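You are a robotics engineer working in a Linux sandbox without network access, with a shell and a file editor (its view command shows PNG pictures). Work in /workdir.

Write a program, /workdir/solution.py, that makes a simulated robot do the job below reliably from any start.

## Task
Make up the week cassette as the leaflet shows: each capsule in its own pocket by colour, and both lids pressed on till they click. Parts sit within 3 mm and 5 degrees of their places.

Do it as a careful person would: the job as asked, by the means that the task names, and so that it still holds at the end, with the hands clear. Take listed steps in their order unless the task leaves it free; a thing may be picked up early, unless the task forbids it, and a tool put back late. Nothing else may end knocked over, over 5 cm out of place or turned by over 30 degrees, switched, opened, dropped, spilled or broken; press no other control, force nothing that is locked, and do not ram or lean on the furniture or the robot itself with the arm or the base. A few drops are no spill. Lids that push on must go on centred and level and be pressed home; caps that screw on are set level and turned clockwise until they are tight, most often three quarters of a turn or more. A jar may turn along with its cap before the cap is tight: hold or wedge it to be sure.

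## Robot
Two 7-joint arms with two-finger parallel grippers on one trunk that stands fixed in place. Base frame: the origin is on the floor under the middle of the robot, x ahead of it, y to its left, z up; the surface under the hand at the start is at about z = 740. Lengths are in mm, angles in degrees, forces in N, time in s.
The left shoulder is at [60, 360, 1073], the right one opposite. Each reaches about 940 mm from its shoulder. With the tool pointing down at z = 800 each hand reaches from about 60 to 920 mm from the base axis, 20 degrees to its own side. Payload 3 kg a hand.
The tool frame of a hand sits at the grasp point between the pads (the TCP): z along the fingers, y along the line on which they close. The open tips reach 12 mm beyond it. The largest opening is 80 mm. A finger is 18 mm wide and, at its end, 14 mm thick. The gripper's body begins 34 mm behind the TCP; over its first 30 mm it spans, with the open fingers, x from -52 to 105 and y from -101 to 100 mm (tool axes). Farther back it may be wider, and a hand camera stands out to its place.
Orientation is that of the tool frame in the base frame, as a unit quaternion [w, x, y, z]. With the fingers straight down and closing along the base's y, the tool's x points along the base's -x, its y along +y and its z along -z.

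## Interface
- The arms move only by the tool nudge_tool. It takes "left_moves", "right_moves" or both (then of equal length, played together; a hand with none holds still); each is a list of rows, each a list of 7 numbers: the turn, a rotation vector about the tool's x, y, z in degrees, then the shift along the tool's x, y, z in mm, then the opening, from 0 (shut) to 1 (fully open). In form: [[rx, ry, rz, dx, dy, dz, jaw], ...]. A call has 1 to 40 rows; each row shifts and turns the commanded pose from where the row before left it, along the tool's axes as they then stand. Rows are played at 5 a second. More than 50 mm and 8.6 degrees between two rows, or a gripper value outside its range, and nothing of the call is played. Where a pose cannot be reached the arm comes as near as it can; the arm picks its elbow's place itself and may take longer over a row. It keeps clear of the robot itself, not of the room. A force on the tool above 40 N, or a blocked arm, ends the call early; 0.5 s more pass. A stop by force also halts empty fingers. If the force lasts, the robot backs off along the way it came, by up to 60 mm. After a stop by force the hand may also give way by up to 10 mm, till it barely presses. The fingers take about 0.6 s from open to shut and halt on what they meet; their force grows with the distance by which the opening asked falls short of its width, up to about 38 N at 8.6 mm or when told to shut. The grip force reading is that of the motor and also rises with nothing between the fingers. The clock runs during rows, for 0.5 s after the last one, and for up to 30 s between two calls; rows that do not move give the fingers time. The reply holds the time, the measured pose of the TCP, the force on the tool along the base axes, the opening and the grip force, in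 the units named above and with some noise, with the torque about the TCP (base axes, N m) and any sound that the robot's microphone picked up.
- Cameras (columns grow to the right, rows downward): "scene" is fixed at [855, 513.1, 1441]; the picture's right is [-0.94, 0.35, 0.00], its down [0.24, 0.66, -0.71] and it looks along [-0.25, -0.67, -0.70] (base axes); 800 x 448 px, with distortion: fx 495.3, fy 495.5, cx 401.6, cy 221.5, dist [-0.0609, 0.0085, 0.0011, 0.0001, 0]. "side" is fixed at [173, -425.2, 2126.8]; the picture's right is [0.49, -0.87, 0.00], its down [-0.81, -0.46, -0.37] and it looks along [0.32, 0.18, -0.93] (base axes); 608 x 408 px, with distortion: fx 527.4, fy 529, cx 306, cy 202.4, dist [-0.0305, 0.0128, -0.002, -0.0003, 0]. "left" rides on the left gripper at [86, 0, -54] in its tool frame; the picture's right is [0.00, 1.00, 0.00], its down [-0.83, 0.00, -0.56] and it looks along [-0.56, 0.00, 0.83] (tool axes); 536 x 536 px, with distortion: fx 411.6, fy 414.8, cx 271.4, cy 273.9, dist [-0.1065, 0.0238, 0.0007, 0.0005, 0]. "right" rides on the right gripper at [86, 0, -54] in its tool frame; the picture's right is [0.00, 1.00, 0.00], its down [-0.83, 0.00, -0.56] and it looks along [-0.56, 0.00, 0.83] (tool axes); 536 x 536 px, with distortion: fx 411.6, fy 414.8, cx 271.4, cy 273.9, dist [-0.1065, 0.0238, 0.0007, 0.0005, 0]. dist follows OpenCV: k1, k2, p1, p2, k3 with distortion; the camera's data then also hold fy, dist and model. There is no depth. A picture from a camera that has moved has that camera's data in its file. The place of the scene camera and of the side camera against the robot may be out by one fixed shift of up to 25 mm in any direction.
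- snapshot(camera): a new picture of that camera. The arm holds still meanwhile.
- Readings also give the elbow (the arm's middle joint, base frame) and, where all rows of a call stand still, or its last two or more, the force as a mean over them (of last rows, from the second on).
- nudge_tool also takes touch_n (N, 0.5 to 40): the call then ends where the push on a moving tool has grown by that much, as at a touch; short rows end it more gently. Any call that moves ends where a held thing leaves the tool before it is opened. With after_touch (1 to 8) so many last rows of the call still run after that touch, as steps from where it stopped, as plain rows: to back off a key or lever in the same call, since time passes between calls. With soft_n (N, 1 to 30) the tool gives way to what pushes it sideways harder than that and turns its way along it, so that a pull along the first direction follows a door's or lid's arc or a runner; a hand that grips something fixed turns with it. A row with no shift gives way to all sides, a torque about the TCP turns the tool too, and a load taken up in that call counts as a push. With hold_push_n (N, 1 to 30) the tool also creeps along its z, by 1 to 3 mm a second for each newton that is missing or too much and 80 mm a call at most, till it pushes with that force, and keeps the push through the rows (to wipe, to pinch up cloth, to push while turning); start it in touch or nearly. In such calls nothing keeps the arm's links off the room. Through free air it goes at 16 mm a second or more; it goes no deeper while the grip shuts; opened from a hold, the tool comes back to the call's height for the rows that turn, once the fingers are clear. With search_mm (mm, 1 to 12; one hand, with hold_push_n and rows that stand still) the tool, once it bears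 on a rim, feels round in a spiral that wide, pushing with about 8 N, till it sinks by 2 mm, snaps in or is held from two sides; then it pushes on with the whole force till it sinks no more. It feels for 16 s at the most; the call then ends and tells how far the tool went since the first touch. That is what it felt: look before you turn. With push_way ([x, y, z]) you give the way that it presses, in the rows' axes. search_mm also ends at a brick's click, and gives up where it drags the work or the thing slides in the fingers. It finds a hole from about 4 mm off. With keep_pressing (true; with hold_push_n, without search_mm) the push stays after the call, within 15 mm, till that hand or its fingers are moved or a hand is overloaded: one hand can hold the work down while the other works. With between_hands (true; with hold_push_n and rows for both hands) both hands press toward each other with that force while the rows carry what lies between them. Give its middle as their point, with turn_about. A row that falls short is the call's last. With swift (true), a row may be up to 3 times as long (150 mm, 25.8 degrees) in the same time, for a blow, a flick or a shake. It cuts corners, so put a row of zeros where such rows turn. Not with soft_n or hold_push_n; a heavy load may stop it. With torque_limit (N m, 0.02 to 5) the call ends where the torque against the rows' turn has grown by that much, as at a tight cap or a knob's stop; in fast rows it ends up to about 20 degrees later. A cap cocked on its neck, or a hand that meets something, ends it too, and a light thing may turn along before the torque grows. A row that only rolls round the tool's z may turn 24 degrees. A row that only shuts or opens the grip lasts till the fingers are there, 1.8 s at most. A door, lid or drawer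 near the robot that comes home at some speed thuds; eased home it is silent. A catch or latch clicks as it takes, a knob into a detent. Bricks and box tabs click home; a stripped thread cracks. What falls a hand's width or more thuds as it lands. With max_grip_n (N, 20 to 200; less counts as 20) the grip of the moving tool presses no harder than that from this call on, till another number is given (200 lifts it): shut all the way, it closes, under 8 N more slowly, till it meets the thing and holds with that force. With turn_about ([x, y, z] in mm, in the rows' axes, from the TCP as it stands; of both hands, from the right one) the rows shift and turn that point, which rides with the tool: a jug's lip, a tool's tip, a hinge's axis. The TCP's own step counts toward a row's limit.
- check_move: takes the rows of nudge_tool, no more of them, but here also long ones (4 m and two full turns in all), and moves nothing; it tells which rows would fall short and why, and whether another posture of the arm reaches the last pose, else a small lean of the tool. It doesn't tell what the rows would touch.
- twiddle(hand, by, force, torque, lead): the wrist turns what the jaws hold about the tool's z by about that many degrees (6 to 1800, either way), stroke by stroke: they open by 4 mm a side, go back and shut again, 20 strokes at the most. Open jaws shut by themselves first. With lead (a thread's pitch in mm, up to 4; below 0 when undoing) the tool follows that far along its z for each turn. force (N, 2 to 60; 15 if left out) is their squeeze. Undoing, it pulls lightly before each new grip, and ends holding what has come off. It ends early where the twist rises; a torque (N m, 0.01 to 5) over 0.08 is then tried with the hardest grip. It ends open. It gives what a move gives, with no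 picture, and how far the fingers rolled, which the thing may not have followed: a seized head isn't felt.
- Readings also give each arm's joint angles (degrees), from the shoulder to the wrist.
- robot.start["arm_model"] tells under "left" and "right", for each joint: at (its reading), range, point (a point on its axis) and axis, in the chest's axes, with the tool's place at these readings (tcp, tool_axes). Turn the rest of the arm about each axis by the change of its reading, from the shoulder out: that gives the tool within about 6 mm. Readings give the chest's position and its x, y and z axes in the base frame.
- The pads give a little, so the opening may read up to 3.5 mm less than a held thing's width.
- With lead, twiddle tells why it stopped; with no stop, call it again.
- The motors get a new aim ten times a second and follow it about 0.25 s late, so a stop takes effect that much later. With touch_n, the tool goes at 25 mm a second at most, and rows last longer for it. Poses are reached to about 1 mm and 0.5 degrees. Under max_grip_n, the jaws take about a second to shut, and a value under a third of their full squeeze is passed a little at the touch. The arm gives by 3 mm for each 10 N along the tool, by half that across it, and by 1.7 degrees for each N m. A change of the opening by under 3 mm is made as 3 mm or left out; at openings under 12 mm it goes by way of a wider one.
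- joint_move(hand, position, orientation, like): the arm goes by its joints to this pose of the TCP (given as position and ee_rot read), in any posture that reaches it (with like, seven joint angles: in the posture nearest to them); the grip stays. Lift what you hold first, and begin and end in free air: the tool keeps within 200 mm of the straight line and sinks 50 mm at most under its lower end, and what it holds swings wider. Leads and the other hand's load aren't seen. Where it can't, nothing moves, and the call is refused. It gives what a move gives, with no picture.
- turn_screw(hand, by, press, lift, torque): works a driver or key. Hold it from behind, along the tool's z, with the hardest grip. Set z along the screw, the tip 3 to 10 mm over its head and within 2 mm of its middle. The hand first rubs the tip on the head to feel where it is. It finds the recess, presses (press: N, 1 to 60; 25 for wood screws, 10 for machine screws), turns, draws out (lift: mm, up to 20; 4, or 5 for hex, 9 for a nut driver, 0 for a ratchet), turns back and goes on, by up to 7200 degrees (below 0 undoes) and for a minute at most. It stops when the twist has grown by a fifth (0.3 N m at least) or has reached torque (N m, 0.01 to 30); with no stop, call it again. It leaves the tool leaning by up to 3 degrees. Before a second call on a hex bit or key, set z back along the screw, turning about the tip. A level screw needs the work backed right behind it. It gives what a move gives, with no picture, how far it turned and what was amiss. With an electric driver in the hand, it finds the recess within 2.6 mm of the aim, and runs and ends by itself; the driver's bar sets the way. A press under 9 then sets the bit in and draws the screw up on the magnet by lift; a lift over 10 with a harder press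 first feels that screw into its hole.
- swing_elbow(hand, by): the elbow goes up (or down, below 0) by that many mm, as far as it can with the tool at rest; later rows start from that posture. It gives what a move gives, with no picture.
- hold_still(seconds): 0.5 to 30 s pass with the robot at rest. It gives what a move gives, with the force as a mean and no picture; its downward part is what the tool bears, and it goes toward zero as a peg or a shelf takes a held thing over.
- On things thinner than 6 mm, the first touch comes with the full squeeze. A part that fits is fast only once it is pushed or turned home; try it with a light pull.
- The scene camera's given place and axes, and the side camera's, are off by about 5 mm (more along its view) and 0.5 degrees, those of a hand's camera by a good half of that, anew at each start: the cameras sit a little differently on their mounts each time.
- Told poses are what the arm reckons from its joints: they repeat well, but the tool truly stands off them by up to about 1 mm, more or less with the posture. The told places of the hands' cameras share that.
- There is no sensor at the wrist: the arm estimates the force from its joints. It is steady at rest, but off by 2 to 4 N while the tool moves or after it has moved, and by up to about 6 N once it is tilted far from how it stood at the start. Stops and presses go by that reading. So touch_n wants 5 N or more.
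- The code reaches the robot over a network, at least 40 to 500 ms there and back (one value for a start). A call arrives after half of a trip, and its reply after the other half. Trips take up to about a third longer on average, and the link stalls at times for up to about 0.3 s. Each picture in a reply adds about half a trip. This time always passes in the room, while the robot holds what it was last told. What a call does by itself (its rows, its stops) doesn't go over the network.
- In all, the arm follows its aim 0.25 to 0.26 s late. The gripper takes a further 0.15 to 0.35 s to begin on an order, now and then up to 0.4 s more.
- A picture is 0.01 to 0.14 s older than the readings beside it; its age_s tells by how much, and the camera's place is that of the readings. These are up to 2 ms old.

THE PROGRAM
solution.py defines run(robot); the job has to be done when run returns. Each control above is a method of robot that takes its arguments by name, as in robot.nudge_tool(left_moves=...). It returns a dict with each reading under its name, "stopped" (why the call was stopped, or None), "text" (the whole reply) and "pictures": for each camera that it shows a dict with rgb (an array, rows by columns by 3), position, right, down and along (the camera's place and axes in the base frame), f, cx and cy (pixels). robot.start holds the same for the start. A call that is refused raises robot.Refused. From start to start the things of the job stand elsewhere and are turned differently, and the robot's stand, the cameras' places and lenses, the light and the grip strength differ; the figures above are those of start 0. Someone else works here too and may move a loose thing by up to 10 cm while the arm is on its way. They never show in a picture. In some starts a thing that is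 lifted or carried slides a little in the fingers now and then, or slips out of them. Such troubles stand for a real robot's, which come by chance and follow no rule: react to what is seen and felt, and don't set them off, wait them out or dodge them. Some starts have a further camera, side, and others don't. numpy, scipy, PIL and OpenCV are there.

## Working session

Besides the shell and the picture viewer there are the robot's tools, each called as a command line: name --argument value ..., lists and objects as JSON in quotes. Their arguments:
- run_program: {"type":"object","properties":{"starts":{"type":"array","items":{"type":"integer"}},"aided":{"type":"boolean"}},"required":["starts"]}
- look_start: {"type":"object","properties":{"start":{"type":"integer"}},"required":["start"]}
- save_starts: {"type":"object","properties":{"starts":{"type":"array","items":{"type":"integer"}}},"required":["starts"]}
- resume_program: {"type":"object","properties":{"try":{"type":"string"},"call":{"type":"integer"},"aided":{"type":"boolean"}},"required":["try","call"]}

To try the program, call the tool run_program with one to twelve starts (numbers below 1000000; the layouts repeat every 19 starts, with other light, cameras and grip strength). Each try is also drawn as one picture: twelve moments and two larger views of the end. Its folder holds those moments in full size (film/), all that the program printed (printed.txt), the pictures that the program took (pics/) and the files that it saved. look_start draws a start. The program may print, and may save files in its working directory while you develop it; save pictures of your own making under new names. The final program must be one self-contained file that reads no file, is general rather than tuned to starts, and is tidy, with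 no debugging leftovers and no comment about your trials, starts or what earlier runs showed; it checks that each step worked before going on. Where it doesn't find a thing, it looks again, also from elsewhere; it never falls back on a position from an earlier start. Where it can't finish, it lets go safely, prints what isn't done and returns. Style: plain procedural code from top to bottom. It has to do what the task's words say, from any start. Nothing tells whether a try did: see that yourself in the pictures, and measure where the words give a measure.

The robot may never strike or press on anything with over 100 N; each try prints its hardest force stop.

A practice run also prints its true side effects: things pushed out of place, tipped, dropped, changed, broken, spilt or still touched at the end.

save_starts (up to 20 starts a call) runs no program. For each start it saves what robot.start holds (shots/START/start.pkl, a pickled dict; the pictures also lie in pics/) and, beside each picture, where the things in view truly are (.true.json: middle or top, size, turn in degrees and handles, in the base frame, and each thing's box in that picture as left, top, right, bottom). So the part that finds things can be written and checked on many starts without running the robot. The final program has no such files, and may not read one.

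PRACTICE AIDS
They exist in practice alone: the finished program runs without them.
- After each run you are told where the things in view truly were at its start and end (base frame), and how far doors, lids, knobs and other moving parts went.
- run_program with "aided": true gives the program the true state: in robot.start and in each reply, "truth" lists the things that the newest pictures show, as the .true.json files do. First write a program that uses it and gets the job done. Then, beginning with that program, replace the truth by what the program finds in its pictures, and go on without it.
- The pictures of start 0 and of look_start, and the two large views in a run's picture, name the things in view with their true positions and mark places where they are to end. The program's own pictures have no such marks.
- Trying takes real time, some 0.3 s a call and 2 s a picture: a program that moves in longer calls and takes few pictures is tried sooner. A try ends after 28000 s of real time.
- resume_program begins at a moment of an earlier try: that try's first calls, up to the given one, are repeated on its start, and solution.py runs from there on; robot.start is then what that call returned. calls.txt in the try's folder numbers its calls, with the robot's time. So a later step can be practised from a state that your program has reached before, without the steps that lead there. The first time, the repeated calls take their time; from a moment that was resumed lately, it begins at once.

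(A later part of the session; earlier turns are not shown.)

```bash
cd /workdir && cat src/f_arms.py src/g_survey.py
```

```text
# ---------------------------------------------------------------- arms

def hand_pose(work, hand):
    w, x, y, z = work["reading"][hand + "_ee_rot"]
    frame = pose(work["reading"][hand + "_position"])
    frame[:3, :3] = Rotation.from_quat([x, y, z, w]).as_matrix()
    return frame @ TOOL_AXES


def grip_width(work, hand):
    return work["reading"][hand + "_width"]


def outward(work, hand, frame):
    """The level direction from an arm's shoulder to a place."""
    return unit((frame[:3, 3] - work["shoulder"][hand]) * (1, 1, 0))


def easy_yaw(work, hand, frame):
    """The hand's yaw at which its wrist stands in the middle of its range."""
    x, y, _ = outward(work, hand, frame)
    return np.degrees(np.arctan2(y, x)) - 45 * SIDES[hand]


def sheet_gap(work, frame):
    """How far a hand at this pose keeps from the leaflet."""
    if work["sheet"] is None:
        return np.inf
    hull = carry(inverse(work["sheet"]) @ frame, HAND_HULL)
    return np.min(np.maximum(hull[:, 2], np.abs(hull[:, 0]) - SHEET[0] - 20))


def strain(work, hand, frame):
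    """How awkward a pose is for an arm: 0 when easy, infinite when out of reach or too near the leaflet."""
    wrist = frame[:3, 3] + 207 * frame[:3, 2] - 88 * outward(work, hand, frame)
    stretch = np.linalg.norm(wrist - work["shoulder"][hand])
    twist = abs(wrap(yaw_of(frame) - easy_yaw(work, hand, frame)))
    room = sheet_gap(work, frame)
    if stretch > 712 or room < 8:
        return np.inf
    return (max(0, stretch - 685) / 8 + twist / 200 + max(0, twist - 140) ** 2 / 30 + max(0, 25 - room) / 6
            + np.linalg.norm(lean_of(frame)) / 4)


def leanings(work, hand, frame):
    """Ways to tip the fingers outward, which adds reach and takes the hand back from the leaflet."""
    return [angle * np.cross(outward(work, hand, frame), UP)[:2] for angle in (0, 6, 12, 20)]


def play(work, hand, rows, **options):
    """Play rows of turn and shift, with the fingers as they were last told.  Returns why it stopped, or None."""
    rows = [[*map(float, row), work["opening"][hand] / 80] for row in rows]
    if SLIP(work, hand, rows): return work["reading"]["stopped"] or "slip"  #DBG
    for first in range(0, len(rows), 40):
        work["reading"] = work["robot"].nudge_tool(**{hand + "_moves": rows[first:first + 40]}, **options)
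        work["heard"] += work["reading"].get("heard") or ""
        if work["reading"].get("heard"): LOG('heard', work["reading"]["heard"])  #DBG
        if work["reading"]["stopped"]:
            LOG('stopped', hand, work["reading"]["stopped"].replace("the force on the tool changed by as much as was asked; the commanded pose now lies on the row's line, as far along as the tool got", "touch")[8:], PS(hand_pose(work, hand)))  #DBG
            break
    return work["reading"]["stopped"]


def row_between(first, second):
    step = inverse(first @ TOOL_AXES) @ second @ TOOL_AXES
    return [*Rotation.from_matrix(step[:3, :3]).as_rotvec(degrees=True), *step[:3, 3]]


def move(work, hand, *goals, step=35.0):
    """Go through the poses in straight lines, turning the way that the wrist allows and keeping off the leaflet."""
    here = last = hand_pose(work, hand)
    expected = easy_yaw(work, hand, here) + SIDES[hand] * (work["reading"][hand + "_joint angles"][6] + 45)
    yaw = expected + wrap(yaw_of(here) - expected)
    rows = []
    for goal in goals:
        turn, tip = wrap(yaw_of(goal) - yaw), lean_of(goal) - lean_of(here)
        if abs(turn) > 15:
            turn = easy_yaw(work, hand, goal) + wrap(yaw_of(goal) - easy_yaw(work, hand, goal)) - yaw
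        shift = goal[:3, 3] - here[:3, 3]
        count = int(max(np.linalg.norm(shift) / step, (abs(turn) + np.linalg.norm(tip)) / 8)) + 1
        for part in np.arange(1, count + 1) / count:
            frame = pose(here[:3, 3] + part * shift, yaw + part * turn, lean_of(here) + part * tip)
            if sheet_gap(work, frame) < 7:
                frame = shifted(frame, (7 - sheet_gap(work, frame)) * work["sheet"][:3, 2])
            pieces = int(gap(last, frame)[0] / 48) + 1
            rows += [np.divide(row_between(last, frame), pieces)] * pieces
            last = frame
        rows.append([0] * 6)
        here, yaw = goal, yaw + turn
    stopped = play(work, hand, rows)
    if gap(hand_pose(work, hand), goals[-1])[0] > 4: LOG('off goal', hand, PS(goals[-1]), PS(hand_pose(work, hand)), work["reading"][hand + "_joint angles"])  #DBG
    return not stopped


def settle(work, hand, goal, within):
    """Correct the hand's pose till it is within so many mm of the goal.  Tells whether it came near."""
    for _ in range(4):
        distance, angle = gap(hand_pose(work, hand), goal)
        if distance < within and angle < 0.6 * within:
            return True
        if not move(work, hand, goal):
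            return False
    distance, angle = gap(hand_pose(work, hand), goal)
    LOG('settle', round(distance, 2), round(angle, 2))  #DBG
    return distance < within + 1.5 and angle < within + 0.5


def raised(frame, height):
    return shifted(frame, height * UP)


def rise(work, hand, z):
    """Go straight up to that height, if the hand is lower."""
    here = hand_pose(work, hand)
    return here[2, 3] > z - 2 or move(work, hand, raised(here, z - here[2, 3]), step=15.0)


def is_contorted(work, hand):
    return abs(work["reading"][hand + "_joint angles"][2]) > 45


def travel(work, hand, goal):
    """Take an empty hand to a pose by way of a height at which it passes over everything."""
    if work["busy"] not in (hand, None):
        park(work, work["busy"])
    if is_contorted(work, hand):
        park(work, hand)
    work["busy"] = hand
    rise(work, hand, TABLE + 70)
    if goal[2, 3] < TABLE + 70:
        return move(work, hand, raised(goal, TABLE + 70 - goal[2, 3]), goal)
    return move(work, hand, goal)


def park(work, hand):
    """Take an arm out of the way, and there back to its usual posture if it has drifted from that."""
    place = (540, 520 * SIDES[hand], TABLE + 210)
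    rise(work, hand, TABLE + 130)
    move(work, hand, pose(place))
    work["busy"] = None
    if is_contorted(work, hand):
        LOG('CONTORTED', work["reading"][hand + "_joint angles"])  #DBG
        like = [angle * SIDES[hand] ** (joint + 1) for joint, angle in enumerate(RESTING_JOINTS)]
        work["reading"] = work["robot"].joint_move(hand=hand, position=list(place), orientation=[0, 0, 1, 0], like=like)
        LOG('now', work["reading"][hand + "_joint angles"], work["reading"]["stopped"])  #DBG


def lower(work, hand, depth, careful, force=8):
    """Go down by depth, the last part of it slowly, and stop at a touch.  Tells whether there was one."""
    down = (hand_pose(work, hand) @ TOOL_AXES)[:3, :3].T @ -UP
    rows = []
    for length, step in ((depth - careful, 4.0), (min(depth, careful), 1.3)):
        count = int(np.ceil(max(length, 0) / step))
        rows += [[0, 0, 0, *(down * length / max(count, 1))]] * count
    return bool(rows) and bool(play(work, hand, rows, touch_n=force))


def feel_down(work, hand, seat, near, force):
    """Lower a held part to where the hand is at the seat pose; where it catches, shift it a little and go on."""
    for x, y in ((0, 0), (1.8, 0), (-3.6, 0), (1.8, 1.3), (0, -2.6)):
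        if x or y:
            play(work, hand, [[0, 0, 0, x, y, 0]])
        lower(work, hand, hand_pose(work, hand)[2, 3] - seat[2, 3] + 3, 15, force)
        LOG('lowered', PS(inverse(seat) @ hand_pose(work, hand)), work["reading"][hand + "_force"], work["reading"].get("heard"))  #DBG
        if hand_pose(work, hand)[2, 3] < seat[2, 3] + near:
            return True
    return False


def set_fingers(work, hand, opening):
    work["opening"][hand] = opening
    play(work, hand, [[0] * 6] * 3, max_grip_n=GRIP_FORCE)
    return grip_width(work, hand)


def look(work, hand, picture=None):
    """A view from a hand's camera, of a new picture unless one is given."""
    picture = picture or work["robot"].snapshot(camera=hand)["pictures"][hand]
    view = make_view(picture, camera_pose(picture) @ inverse(work["told"][hand]), work["mount"][hand], work["gain"][hand])
    KEEP(work, hand, picture, view)  #DBG
    return dict(hiding_fingers(view, grip_width(work, hand)), whole=view["free"])


# ---------------------------------------------------------------- keeping track of the things

def area_around(point, half):
    return (max(point[0] - half, WORK_AREA[0] - 60), point[0] + half, point[1] - half, point[1] + half)


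def overhead(work, hand, point, height, yaw=0.0):
    """A pose from which the camera looks steeply down on a point, drawn in to where the arm reaches."""
    frame = pose((point[0], point[1], TABLE + height), yaw) @ pose(lean=(0, 15))
    for _ in range(60):
        if strain(work, hand, frame) < 8:
            break
        frame = shifted(frame, -10 * outward(work, hand, frame))
    return frame


def look_around(work, hand, point, round_number):
    """Three views of the surroundings of a point; later rounds look from other sides."""
    views = []
    yaw = (0, -50, 50)[round_number % 3]
    for offset in ((-60, 90), (-60, -90), (60, 0)):
        travel(work, hand, overhead(work, hand, carry(pose(point, yaw), (*offset, 0)), 225, yaw))
        views.append(look(work, hand))
    return views


def survey(work, round_number):
    """Views of the whole table; the first ones also tell how each camera sits on its hand."""
    views = []
    shift, yaw = ((0, 0), (35, -25), (-35, 25))[round_number % 3]
    for hand, places in (("left", ((450, 260), (680, 280), (640, 120))),
                         ("right", ((450, -560), (680, -560), (680, -290), (680, -20), (450, -20), (450, -290)))):
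        pictures, mounts = [], []
        work["opening"][hand] = 80
        for x, y in places:
            travel(work, hand, overhead(work, hand, (x, y + shift), 225, yaw))
            play(work, hand, [[0] * 6])
            pictures.append(work["robot"].snapshot(camera=hand)["pictures"][hand])
            mounts.append(inverse(hand_pose(work, hand)) @ camera_pose(pictures[-1]))
        if hand not in work["mount"]:
            told = pose(np.mean([mount[:3, 3] for mount in mounts], axis=0))
            told[:3, :3] = Rotation.from_matrix([mount[:3, :3] for mount in mounts]).mean().as_matrix()
            mount, share = find_mount(pictures, told, grip_width(work, hand))
            LOG('mount', hand, (mount - told)[:3, 3], share)  #DBG
            if share < 0.7:
                continue
            work["told"][hand], work["mount"][hand] = told, mount
            work["gain"][hand] = find_gain(pictures, mount, grip_width(work, hand))
        views += [look(work, hand, picture) for picture in pictures]
    return views


def read_leaflet(work):
    for middle in (-170, -280, -60):
        views = []
        for y in (middle + 60, middle - 60):
            travel(work, "right", pose((690, y, TABLE + 250), lean=(0, -20)))
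            views.append(look(work, "right"))
        sheet = find_sheet(*views)
        found = None if sheet is None else read_drawing(views, sheet)
        if found:
            work["sheet"], work["plan"] = found
            LOG('leaflet', work["sheet"][:2, 3], work["plan"])  #DBG
            return True
    return False


def footprints(work, lids=True):
    """Pose and half size of the cassette and of the loose strips and lids."""
    things = [(strip, (STRIP[0] + 8, STRIP[1])) for strip in work["strips"].values()]
    things += [(lid, LID) for lid in work["lids"] if lids]
    return things + ([] if work["cassette"] is None else [(work["cassette"], CASSETTE)])


def note_parts(work, views, area):
    """Take note of the cassette, the mat and the loose strips and lids that these views show."""
    for key, found in (("cassette", find_cassette(views, area, work["seated"])), ("mat", find_mat(views, area))):
        if found is not None:
            work[key] = found
    if len(work["seated"]) < len(ROWS):
        work["strips"].update({name: strip for name, strip in find_strips(views, area).items()
                               if name not in work["seated"]})
    if len(work["closed"]) < len(ROWS):
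        lids = find_lids(views, area, footprints(work, lids=False))
        lids += [old for old in work["lids"] if all(box_distance(lid, LID, old[:3, 3]) > 10 for lid in lids)]
        work["lids"] = lids[:len(ROWS) - len(work["closed"])]
    LOG('parts', PS(work["cassette"]), 'mat', PS(work["mat"]), *[k[0] + PS(s) for k, s in work["strips"].items()], *map(PS, work["lids"]))  #DBG


def floor_under(work, point):
    on_mat = work["mat"] is not None and box_distance(work["mat"], MAT, point) < 0
    return TABLE + MAT_FLOOR * on_mat


def is_gone(view, capsule):
    """Whether a view shows a capsule's place clearly, and no capsule there."""
    point = capsule["pose"][:3, 3]
    ring = point + rectangle(0, 0, 0, 18, 18, 4, 8.0)[:, :3]
    if unit(view["camera"][:3, 3] - point)[2] < 0.77 or not is_free(view, project(view, ring)).all():
        return False
    return fit_outline([view], capsule_outline, capsule["pose"], (3, 3, 0.1, 0.01, 0.1, 8), (5, 3, 1.5))[1] < 0.7


def note_capsules(work, views):
    """Bring the list of loose capsules up to date with what these views show."""
    seen = []
    for view in views:
        eye = view["camera"][:3, 3]
        middle = eye + view["camera"][:3, 2] * (TABLE - eye[2]) / view["camera"][2, 2]
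        area = area_around(middle, 0.85 * (eye[2] - TABLE))
        for capsule in find_capsules(view, area, TABLE + 7):
            place = capsule["pose"][:3, 3]
            printed = work["sheet"] is not None and carry(inverse(work["sheet"]), place)[2] < 5
            if not printed and all(box_distance(frame, half, place) > 2 for frame, half in footprints(work)):
                place += (place - eye) * (floor_under(work, place) + CAPSULE_RADIUS - place[2]) / (place[2] - eye[2])
                seen.append((np.linalg.norm(place - eye), capsule))
    older = [old for old in work["capsules"] if not any(is_gone(view, old) for view in views)]
    work["capsules"] = apart([capsule for _, capsule in sorted(seen, key=lambda pair: pair[0])] + older)


def track_cassette(work, views):
    """Refit the cassette where it was last seen.  False if these views don't show it there."""
    def outline(eye):
        return cassette_outline(eye, work["seated"])

    frame, share, shown = fit_outline(views, outline, work["cassette"], (3, 3, 0.7, 0.2, 0.2, 2), (4, 2, 1.2, 1))
    LOG('cassette', PS(frame), round(share, 2), round(shown, 2), TRUE(work, 'cassette', frame))  #DBG
    if share < 0.55 or shown < 0.1:
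        return False
    work["cassette"] = pose(frame[:3, 3], yaw_of(frame))
    return True


def find_cassette_again(work, hand, held=None):
    """Look for the cassette around its last place; held: the corners of what the hand holds, in its frame."""
    for round_number in range(3):
        views = look_around(work, hand, work["cassette"][:3, 3], round_number)
        if held is not None:
            views = [hiding(view, carry(view["hand"], held)) for view in views]
        frame = find_cassette(views, area_around(work["cassette"][:3, 3], 280), work["seated"])
        LOG('cassette again', PS(frame))  #DBG
        if frame is not None:
            work["cassette"] = pose(frame[:3, 3], yaw_of(frame))
            return True
    return False


def take_stock(work, round_number):
    """Survey the table.  Tells whether all that is still needed was seen."""
    views = survey(work, round_number)
    if len(work["mount"]) < len(SIDES):
        return False
    if work["plan"] is None and not read_leaflet(work):
        return False
    note_parts(work, views, WORK_AREA)
    note_capsules(work, views)
    LOG('capsules', *[c["colour"][0:3] + str(c["pose"][:2, 3].round().astype(int)) for c in work["capsules"]])  #DBG
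    wanted = [colour for name in ROWS for index, colour in enumerate(work["plan"][name])
              if (name, index) not in work["filled"]]
    loose = [capsule["colour"] for capsule in work["capsules"]]
    return (work["cassette"] is not None and work["mat"] is not None
            and len(work["strips"]) + len(work["seated"]) == len(work["lids"]) + len(work["closed"]) == len(ROWS)
            and all(loose.count(colour) >= wanted.count(colour) for colour in wanted))
```

```bash
cd /workdir && cat src/h_parts.py src/j_run.py src/z_debug.py
```

```text
# ---------------------------------------------------------------- strips and lids

def view_part(work, hand, part, outline, yaw):
    """Two close views of a loose strip or lid along the given yaw.  Returns its pose, or None, and the first view."""
    views = []
    for back, height in ((45, 100), (12, 45)):
        travel(work, hand, pose(part[:3, 3], yaw) @ pose((-back, 0, height)))
        views.append(look(work, hand))
        part, share, shown = fit_outline(views, outline, part, (3, 3, 2, 1, 1, 3), (4, 2, 1.2, 1))
        LOG('part', PS(part), round(share, 2), round(shown, 2), TRUE(work, 'strip', part))  #DBG
        if share < 0.6 or shown < 0.4:
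            return None, views[0]
    return part, views[0]


def easiest(work, hand, frame):
    """Of a pose and the same turned by half a turn, the one that suits the arm better."""
    return min((frame, frame @ pose(yaw=180)), key=lambda option: strain(work, hand, raised(option, 15)))


def holds(work, hand, width):
    return work["opening"][hand] == 0 and abs(grip_width(work, hand) - width) < 3


def grasp_part(work, hand, part, grip, width, opening):
    """Close the fingers at the grip pose on a strip or lid of that width.  Returns its pose in the hand, or None."""
    grasp = part @ grip
    set_fingers(work, hand, opening)
    if not move(work, hand, raised(grasp, 22)) or not settle(work, hand, raised(grasp, 22), 0.6):
        return None
    lower(work, hand, hand_pose(work, hand)[2, 3] - grasp[2, 3], 5)
    error = inverse(grasp) @ hand_pose(work, hand)
    LOG('grasp', PS(error))  #DBG
    if error[2, 3] < 3:
        set_fingers(work, hand, 0)
    if not holds(work, hand, width):
        LOG('width', grip_width(work, hand))  #DBG
        set_fingers(work, hand, opening)
        return None
    return inverse(grip @ pose(error[:3, 3] * (1, 0, 1), 0, (0, lean_of(error)[1])))


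def fit_held(view, outline, held):
    """The pose in the hand of the strip or lid that it holds: as before, unless it has clearly slid."""
    views = [from_hand(view)]
    _, before, _ = fit_outline(views, outline, held, (0.05,) * 6, (1, 0.8))
    starts = [pose((x, 0, z), 0, (0, tip)) @ held for tip in (0, 4, -4, 8, -8, 14, -14) for x, z in ((0, 0), (4, -2), (-4, -2))]
    frame, share, _ = best_fit(views, outline, starts[:1] if before > 0.75 else starts, (2, 0.5, 2, 1, 3, 1), (4, 2, 1, 0.8))
    LOG('held', PS(held), round(before, 2), PS(frame), round(share, 2))  #DBG
    return frame if share > max(0.6, before + 0.15) else held


def put_back(work, hand, part, held, opening):
    """Set what the hand still holds down where it was taken from."""
    grasp = part @ inverse(held)
    if grip_width(work, hand) > 3:
        rise(work, hand, TABLE + 65)
        move(work, hand, raised(grasp, max(TABLE + 65 - grasp[2, 3], 10)))
        lower(work, hand, hand_pose(work, hand)[2, 3] - grasp[2, 3] + 1, 10)
    set_fingers(work, hand, opening)
    rise(work, hand, TABLE + 70)


def carry_over(work, hand, name, target, held, height, width, outline, body):
    """Carry a held strip or lid low over the table till it hangs at that height over its place.

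    target is that place in the frame of the cassette, and body the corners of what the held thing hides.
    Returns its pose in the hand and the last view, or None if the thing or the cassette got lost.
    """
    for attempt in range(3):
        views = []
        for aside in (55, 0):
            goal = work["cassette"] @ pose((0, aside * np.sign(ROWS[name]), height)) @ target @ inverse(held)
            if not rise(work, hand, goal[2, 3]) or not move(work, hand, goal @ pose((-15, 0, 0))) or not holds(work, hand, width):
                return None
            view = look(work, hand)
            held = fit_held(view, outline, held)
            views.append(hiding(view, carry(view["hand"] @ held, body)))
        if track_cassette(work, views):
            return held, views[-1]
        if not find_cassette_again(work, hand, carry(held, body)):
            break
    return None


def strip_sits(work, hand, name):
    """Look whether a strip lies down in its bay."""
    seat = work["cassette"] @ seat_of(name)
    travel(work, hand, easiest(work, hand, seat @ pose((0, 0, 76), 90)))
    views = [look(work, hand)]
    work["seated"].add(name)
    if track_cassette(work, views):
        seat = work["cassette"] @ seat_of(name)
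        strip, share, _ = fit_outline(views, strip_outline, seat, (3, 3, 4, 0.05, 3, 2), (4, 2, 1.2, 1))
        distance, angle = gap(seat, strip)
        LOG('sits', PS(inverse(seat) @ strip), round(share, 2))  #DBG
        if share > 0.6 and distance < 2.5 and angle < 1.5 and strip_colour(views, strip) == name:
            return True
    work["seated"].remove(name)
    return False


def lower_strip(work, hand, name, held):
    """Carry the held strip to its bay and lower it in.  Tells whether it went down to the bay's floor."""
    body = grid((-90, 82), (-20.5, 20.5), (0.5, -STRIP_HEIGHT))
    for attempt in range(3):
        arrival = carry_over(work, hand, name, seat_of(name), held, 23, 2 * STRIP[1], strip_outline, body)
        if arrival is None:
            break
        held, _ = arrival
        seat = work["cassette"] @ seat_of(name) @ inverse(held)
        if (move(work, hand, raised(seat, 23), raised(seat, 12)) and settle(work, hand, raised(seat, 12), 0.45)
                and holds(work, hand, 2 * STRIP[1]) and feel_down(work, hand, seat, 2.5, 7)):
            return True
    return False


def plan_strip_grip(work, hand, name, strip):
    """Where on a strip the hand has room for its fingers and gets to the bay with ease, in the strip's frame."""
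    options = []
    for yaw in (0, 180):
        for x in (0, 15, -15, 30, -30, 45, -45):
            grip = pose((x, 0, 4.5), yaw)
            soles = carry(strip @ grip, finger_soles(2 * STRIP[1] + 4, 43))
            lift = np.clip(np.max(ground_height(work, soles, None, 0.7) + 1 - soles[:, 2]), 0, 5)
            cost = strain(work, hand, strip @ grip) + strain(work, hand, work["cassette"] @ seat_of(name) @ grip)
            options.append((min(cost, 100) + abs(x) / 10 + 4 * lift, raised(grip, lift)))
    return min(options, key=lambda option: option[0])[1]


def tip_upright(work, hand, strip):
    """Push a strip that lies on its side over onto its base."""
    x, y, _ = -strip[:3, 2]
    side = pose(strip[:3, 3] + STRIP[1] * UP, np.degrees(np.arctan2(y, x)))
    set_fingers(work, hand, 0)
    travel(work, hand, side @ pose((-16, 0, 40)))
    if not lower(work, hand, 47 - FINGER_TIP, 5):
        play(work, hand, [[0, 0, 0, -2, 0, 0]] * 17, touch_n=12)
    rise(work, hand, TABLE + 90)


def move_strip(work, hand, name, strip):
    """Take a strip from about this pose to its bay.  Tells whether it lies there."""
    if strip[2, 2] < 0.6:
        tip_upright(work, hand, strip)
        return False
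    work["opening"][hand] = 60
    strip = easiest(work, hand, strip)
    strip, view = view_part(work, hand, strip, strip_outline, yaw_of(strip))
    tab = None if strip is None or strip_colour([view], strip) != name else has_tab(view, strip)
    if tab is None:
        return False
    strip = strip if tab else strip @ pose(yaw=180)
    grip = plan_strip_grip(work, hand, name, strip)
    if abs(wrap(yaw_of(strip @ grip) - yaw_of(view["hand"]))) > 90:
        strip, _ = view_part(work, hand, strip, strip_outline, yaw_of(strip @ grip))
    held = None if strip is None else grasp_part(work, hand, strip, grip, 2 * STRIP[1], 43)
    if held is None:
        return False
    if not lower_strip(work, hand, name, held):
        put_back(work, hand, strip, held, 43)
        return False
    set_fingers(work, hand, 43)
    return strip_sits(work, hand, name)


def seat_strip(work, name):
    """Go on till a strip lies in its bay; after each mishap the whole table is looked over anew."""
    for attempt in range(8):
        strip = work["strips"].pop(name, None)
        if strip is not None:
            hand = min(SIDES, key=lambda hand: min(100, strain(work, hand, easiest(work, hand, strip))) + SIDES[hand] * 5)
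            if move_strip(work, hand, name, strip):
                return True
        LOG('MISHAP')  #DBG
        take_stock(work, attempt)
    return False


def press_lid(work, hand, name, held):
    """Set the held lid on its strip and press.  Returns "clicked", "on" if it went on without a click, or None."""
    handle = grid((-18, 18), (-7, 7), (0, HANDLE_HEIGHT))
    target = min((seat_of(name) @ pose((0, 0, LID_SEAT), yaw) for yaw in (0, 180)),
                 key=lambda target: strain(work, hand, work["cassette"] @ target @ inverse(held)))
    outcome = None
    if rise(work, hand, TABLE + 65):
        held = fit_held(look(work, hand), lid_outline, held)
    for attempt in range(3):
        arrival = carry_over(work, hand, name, target, held, 24, 12, lid_outline, handle)
        if arrival is None:
            return None
        held, view = arrival
        strip, share, _ = fit_outline([view], strip_outline, work["cassette"] @ seat_of(name),
                                      (0.7, 0.7, 0.3, 0.1, 0.1, 0.5), (1.2, 1, 0.8))
        LOG('strip under lid', PS(inverse(work["cassette"] @ seat_of(name)) @ strip), round(share, 2))  #DBG
        seat = pose(strip[:3, 3], yaw_of(strip)) @ inverse(seat_of(name)) @ target @ inverse(held)
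        work["heard"] = ""
        on = (move(work, hand, raised(seat, 24), raised(seat, 10)) and settle(work, hand, raised(seat, 10), 0.4)
              and holds(work, hand, 12) and feel_down(work, hand, seat, 3.8, 7))
        outcome = "on" if on else None
        for force in (18, 28, 37) if on else ():
            if not has_clicked(work):
                lower(work, hand, hand_pose(work, hand)[2, 3] - seat[2, 3] + 2 + 0.7 * force, 50, force)
                LOG('pressed', force, PS(inverse(seat) @ hand_pose(work, hand)), work["reading"][hand + "_force"])  #DBG
        if has_clicked(work):
            return "clicked"
    return outcome


def has_clicked(work):
    return "snap" in work["heard"] or "click" in work["heard"]


def move_lid(work, name):
    """Take the handiest loose lid to a strip.  Returns what press_lid does."""
    def cost(option):
        hand, index = option
        lid = work["lids"][index]
        return min(100, strain(work, hand, easiest(work, hand, lid))) + SIDES[hand] * 5 - lid[2, 3] / 2 + lid[0, 3] / 100

    hand, index = min(((hand, index) for hand in SIDES for index in range(len(work["lids"]))), key=cost)
    work["opening"][hand] = 44
    lid = easiest(work, hand, work["lids"].pop(index))
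    lid, _ = view_part(work, hand, lid, lid_outline, yaw_of(lid))
    grip = pose((-np.clip(work["mount"][hand][0, 3] + LID[0] + 4, 0, 6), 0, FINGER_TIP + 2.5))
    held = None if lid is None else grasp_part(work, hand, lid, grip, 12, 24)
    if held is None:
        return None
    outcome = press_lid(work, hand, name, held)
    if outcome:
        set_fingers(work, hand, 24)
        rise(work, hand, TABLE + 90)
    else:
        put_back(work, hand, lid, held, 24)
    return outcome


def close_strip(work, name):
    """Go on till a lid is on a strip.  Tells whether it clicked."""
    for attempt in range(8):
        outcome = move_lid(work, name) if work["lids"] else None
        if outcome:
            work["closed"].add(name)
            return outcome == "clicked"
        LOG('MISHAP')  #DBG
        take_stock(work, attempt)
    return False

# ---------------------------------------------------------------- the job

def make_up(work):
    """Do the leaflet's steps in their order.  Returns what is left undone."""
    for round_number in range(3):
        if take_stock(work, round_number):
            break
    if work["plan"] is None or work["cassette"] is None or work["mat"] is None:
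        return ["anything: the leaflet, the cassette or the mat was not found"]
    for name in ROWS:
        LOG('=== strip', name, work["reading"]["time_s"])  #DBG
        if not seat_strip(work, name):
            return [f"the {name} strip and all steps after it"]
    pockets = [(name, index) for name in ROWS for index in range(len(POCKETS))]
    for name, index in pockets:
        LOG('=== pocket', name, index, work["reading"]["time_s"])  #DBG
        fill_pocket(work, name, index)
    check_pockets(work)
    undone = [f"{name} pocket {index + 1}" for name, index in pockets
              if work["filled"].get((name, index)) != work["plan"][name][index]]
    if undone:
        return undone + ["the lids"]
    LOG('=== lids', work["reading"]["time_s"])  #DBG
    undone = [f"the {name} lid" for name in ROWS if not close_strip(work, name)]
    FINAL(work)  #DBG
    return undone


def run(robot):
    start = robot.start
    chest = np.array(start["chest position"])
    work = {"robot": robot, "reading": start, "busy": None, "opening": dict.fromkeys(SIDES, 80.0),
            "shoulder": {hand: chest + start["arm_model"][hand]["point"][0] for hand in SIDES},
            "told": {}, "mount": {}, "gain": {}, "sheet": None, "plan": None, "cassette": None, "mat": None,
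            "strips": {}, "lids": [], "capsules": [], "misses": [], "heard": "",
            "seated": set(), "filled": {}, "closed": set()}
    HOOK(work)  #DBG
    try:
        park(work, "right")
        undone = make_up(work)
    except robot.Refused as refusal:
        undone = [f"the rest, after a refused move ({refusal})"]
    for hand in SIDES:
        if work["opening"][hand] == 0 and grip_width(work, hand) > 3:
            lower(work, hand, hand_pose(work, hand)[2, 3] - TABLE - FINGER_TIP, 30)
            let_go(work, hand)
        park(work, hand)
    print("Not done: " + ", ".join(undone) if undone else "The cassette is made up and both lids have clicked.")
import pickle  #DBG
np.set_printoptions(suppress=True, precision=2, linewidth=170)  #DBG
DBS = {'n': 0, 'truth': []}  #DBG
def LOG(*a, end='\n'): print(*a, end=end, file=open('log.txt', 'a'))  #DBG
def PS(T): return 'None' if T is None else '(%.1f %.1f %.1f y%.1f l%.1f,%.1f)' % (*T[:3, 3], yaw_of(T), *lean_of(T))  #DBG
def HOOK(work):  #DBG
    robot = work['robot']; snap = robot.snapshot  #DBG
    def snapshot(**k):  #DBG
        r = snap(**k); DBS['truth'] = r.get('truth') or []; return r  #DBG
    import types; work['robot'] = types.SimpleNamespace(snapshot=snapshot, nudge_tool=robot.nudge_tool, Refused=robot.Refused, start=robot.start, joint_move=robot.joint_move)  #DBG
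def TRUE(work, name, T):  #DBG
    c = [t for t in DBS['truth'] if name in t['name']]  #DBG
    if not c: return ''  #DBG
    t = min(c, key=lambda t: np.linalg.norm(np.array(t['centre'][:2]) - T[:2, 3]))  #DBG
    return 'T[%d %d %d y%d t%d]' % (*t['centre'], t['yaw'], t['tilt'])  #DBG
def KEEP(work, hand, picture, view):  #DBG
    DBS['n'] += 1; LOG('   #%d' % DBS['n'], end=' '); DBS['j'] = work['reading'][hand + '_joint angles']  #DBG
    state = {k: work[k] for k in ('cassette', 'mat', 'strips', 'lids', 'seated', 'sheet', 'mount', 'told', 'filled', 'capsules', 'closed', 'opening', 'misses', 'plan', 'gain')}  #DBG
    with open('views.pkl', 'ab') as f: pickle.dump(dict(n=DBS['n'], joints=DBS['j'], hand=hand, H=view['hand'], width=grip_width(work, hand), truth=DBS['truth'], state=state, pic={k: v for k, v in picture.items() if k != 'rgb'}, png=cv2.imencode('.png', np.asarray(picture['rgb']))[1]), f)  #DBG
def REL(work, pocket):  #DBG
    c = [t for t in DBS['truth'] if 'capsule' in t['name'] and np.linalg.norm(np.array(t['centre'][:2]) - pocket[:2, 3]) < 11]; k = [t for t in DBS['truth'] if 'cassette' in t['name']]  #DBG
    if not c or not k: return 'R[]'  #DBG
    p = carry(inverse(pocket), c[0]['centre']); return 'R[%.1f %.1f z%d yaw %d]' % (p[0], p[1], c[0]['centre'][2], wrap(c[0]['yaw'] - k[0]['yaw'] - 90, 180))  #DBG
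def FINAL(work):  #DBG
    for name in ROWS:  #DBG
        seat = work["cassette"] @ seat_of(name); work["opening"]["right"] = 80  #DBG
        travel(work, "right", easiest(work, "right", seat @ pose((0, 0, 76), 90))); v = look(work, "right")  #DBG
        f, share, _ = fit_outline([v], lid_outline, raised(seat, LID_SEAT), (2, 2, 3, 1, 3, 2), (3, 2, 1)); LOG('final lid', name, PS(inverse(seat) @ f), round(share, 2))  #DBG
SLIPS = dict(strip=0, lid=0, capsule=0)  #DBG
def SLIP(work, hand, rows):  #DBG
    w = grip_width(work, hand); kind = 'strip' if 35 < w < 40 else 'lid' if 10.5 < w < 13 else 'capsule' if 7 < w < 10 else None  #DBG
    length = sum(np.linalg.norm(r[3:6]) for r in rows)  #DBG
    rng = DBS.setdefault('rng', np.random.default_rng(int(abs(work['robot'].start['left_position'][0]) * 10)))  #DBG
    if work['opening'][hand] or not kind or length < 35 or rng.random() >= SLIPS[kind] or DBS.get(kind, 0) >= SLIPS.get('most', 2): return False  #DBG
    DBS[kind] = DBS.get(kind, 0) + 1; k = min(int(rng.integers(max(1, len(rows) - 3), len(rows) + 2) if rng.random() < .5 else rng.integers(1, len(rows) + 1)), 36)  #DBG
    rows = (rows + [[0] * 7] * 4)[:k + 3]; rows = [r[:6] + [(w + 6) / 80 if i >= k - 2 else 0] for i, r in enumerate(rows)]  #DBG
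    work['robot'].nudge_tool(**{hand + '_moves': rows}); work['reading'] = work['robot'].nudge_tool(**{hand + '_moves': [[0] * 7] * 3})  #DBG
    LOG('FAKE SLIP', kind, PS(hand_pose(work, hand)), grip_width(work, hand)); return True  #DBG
```

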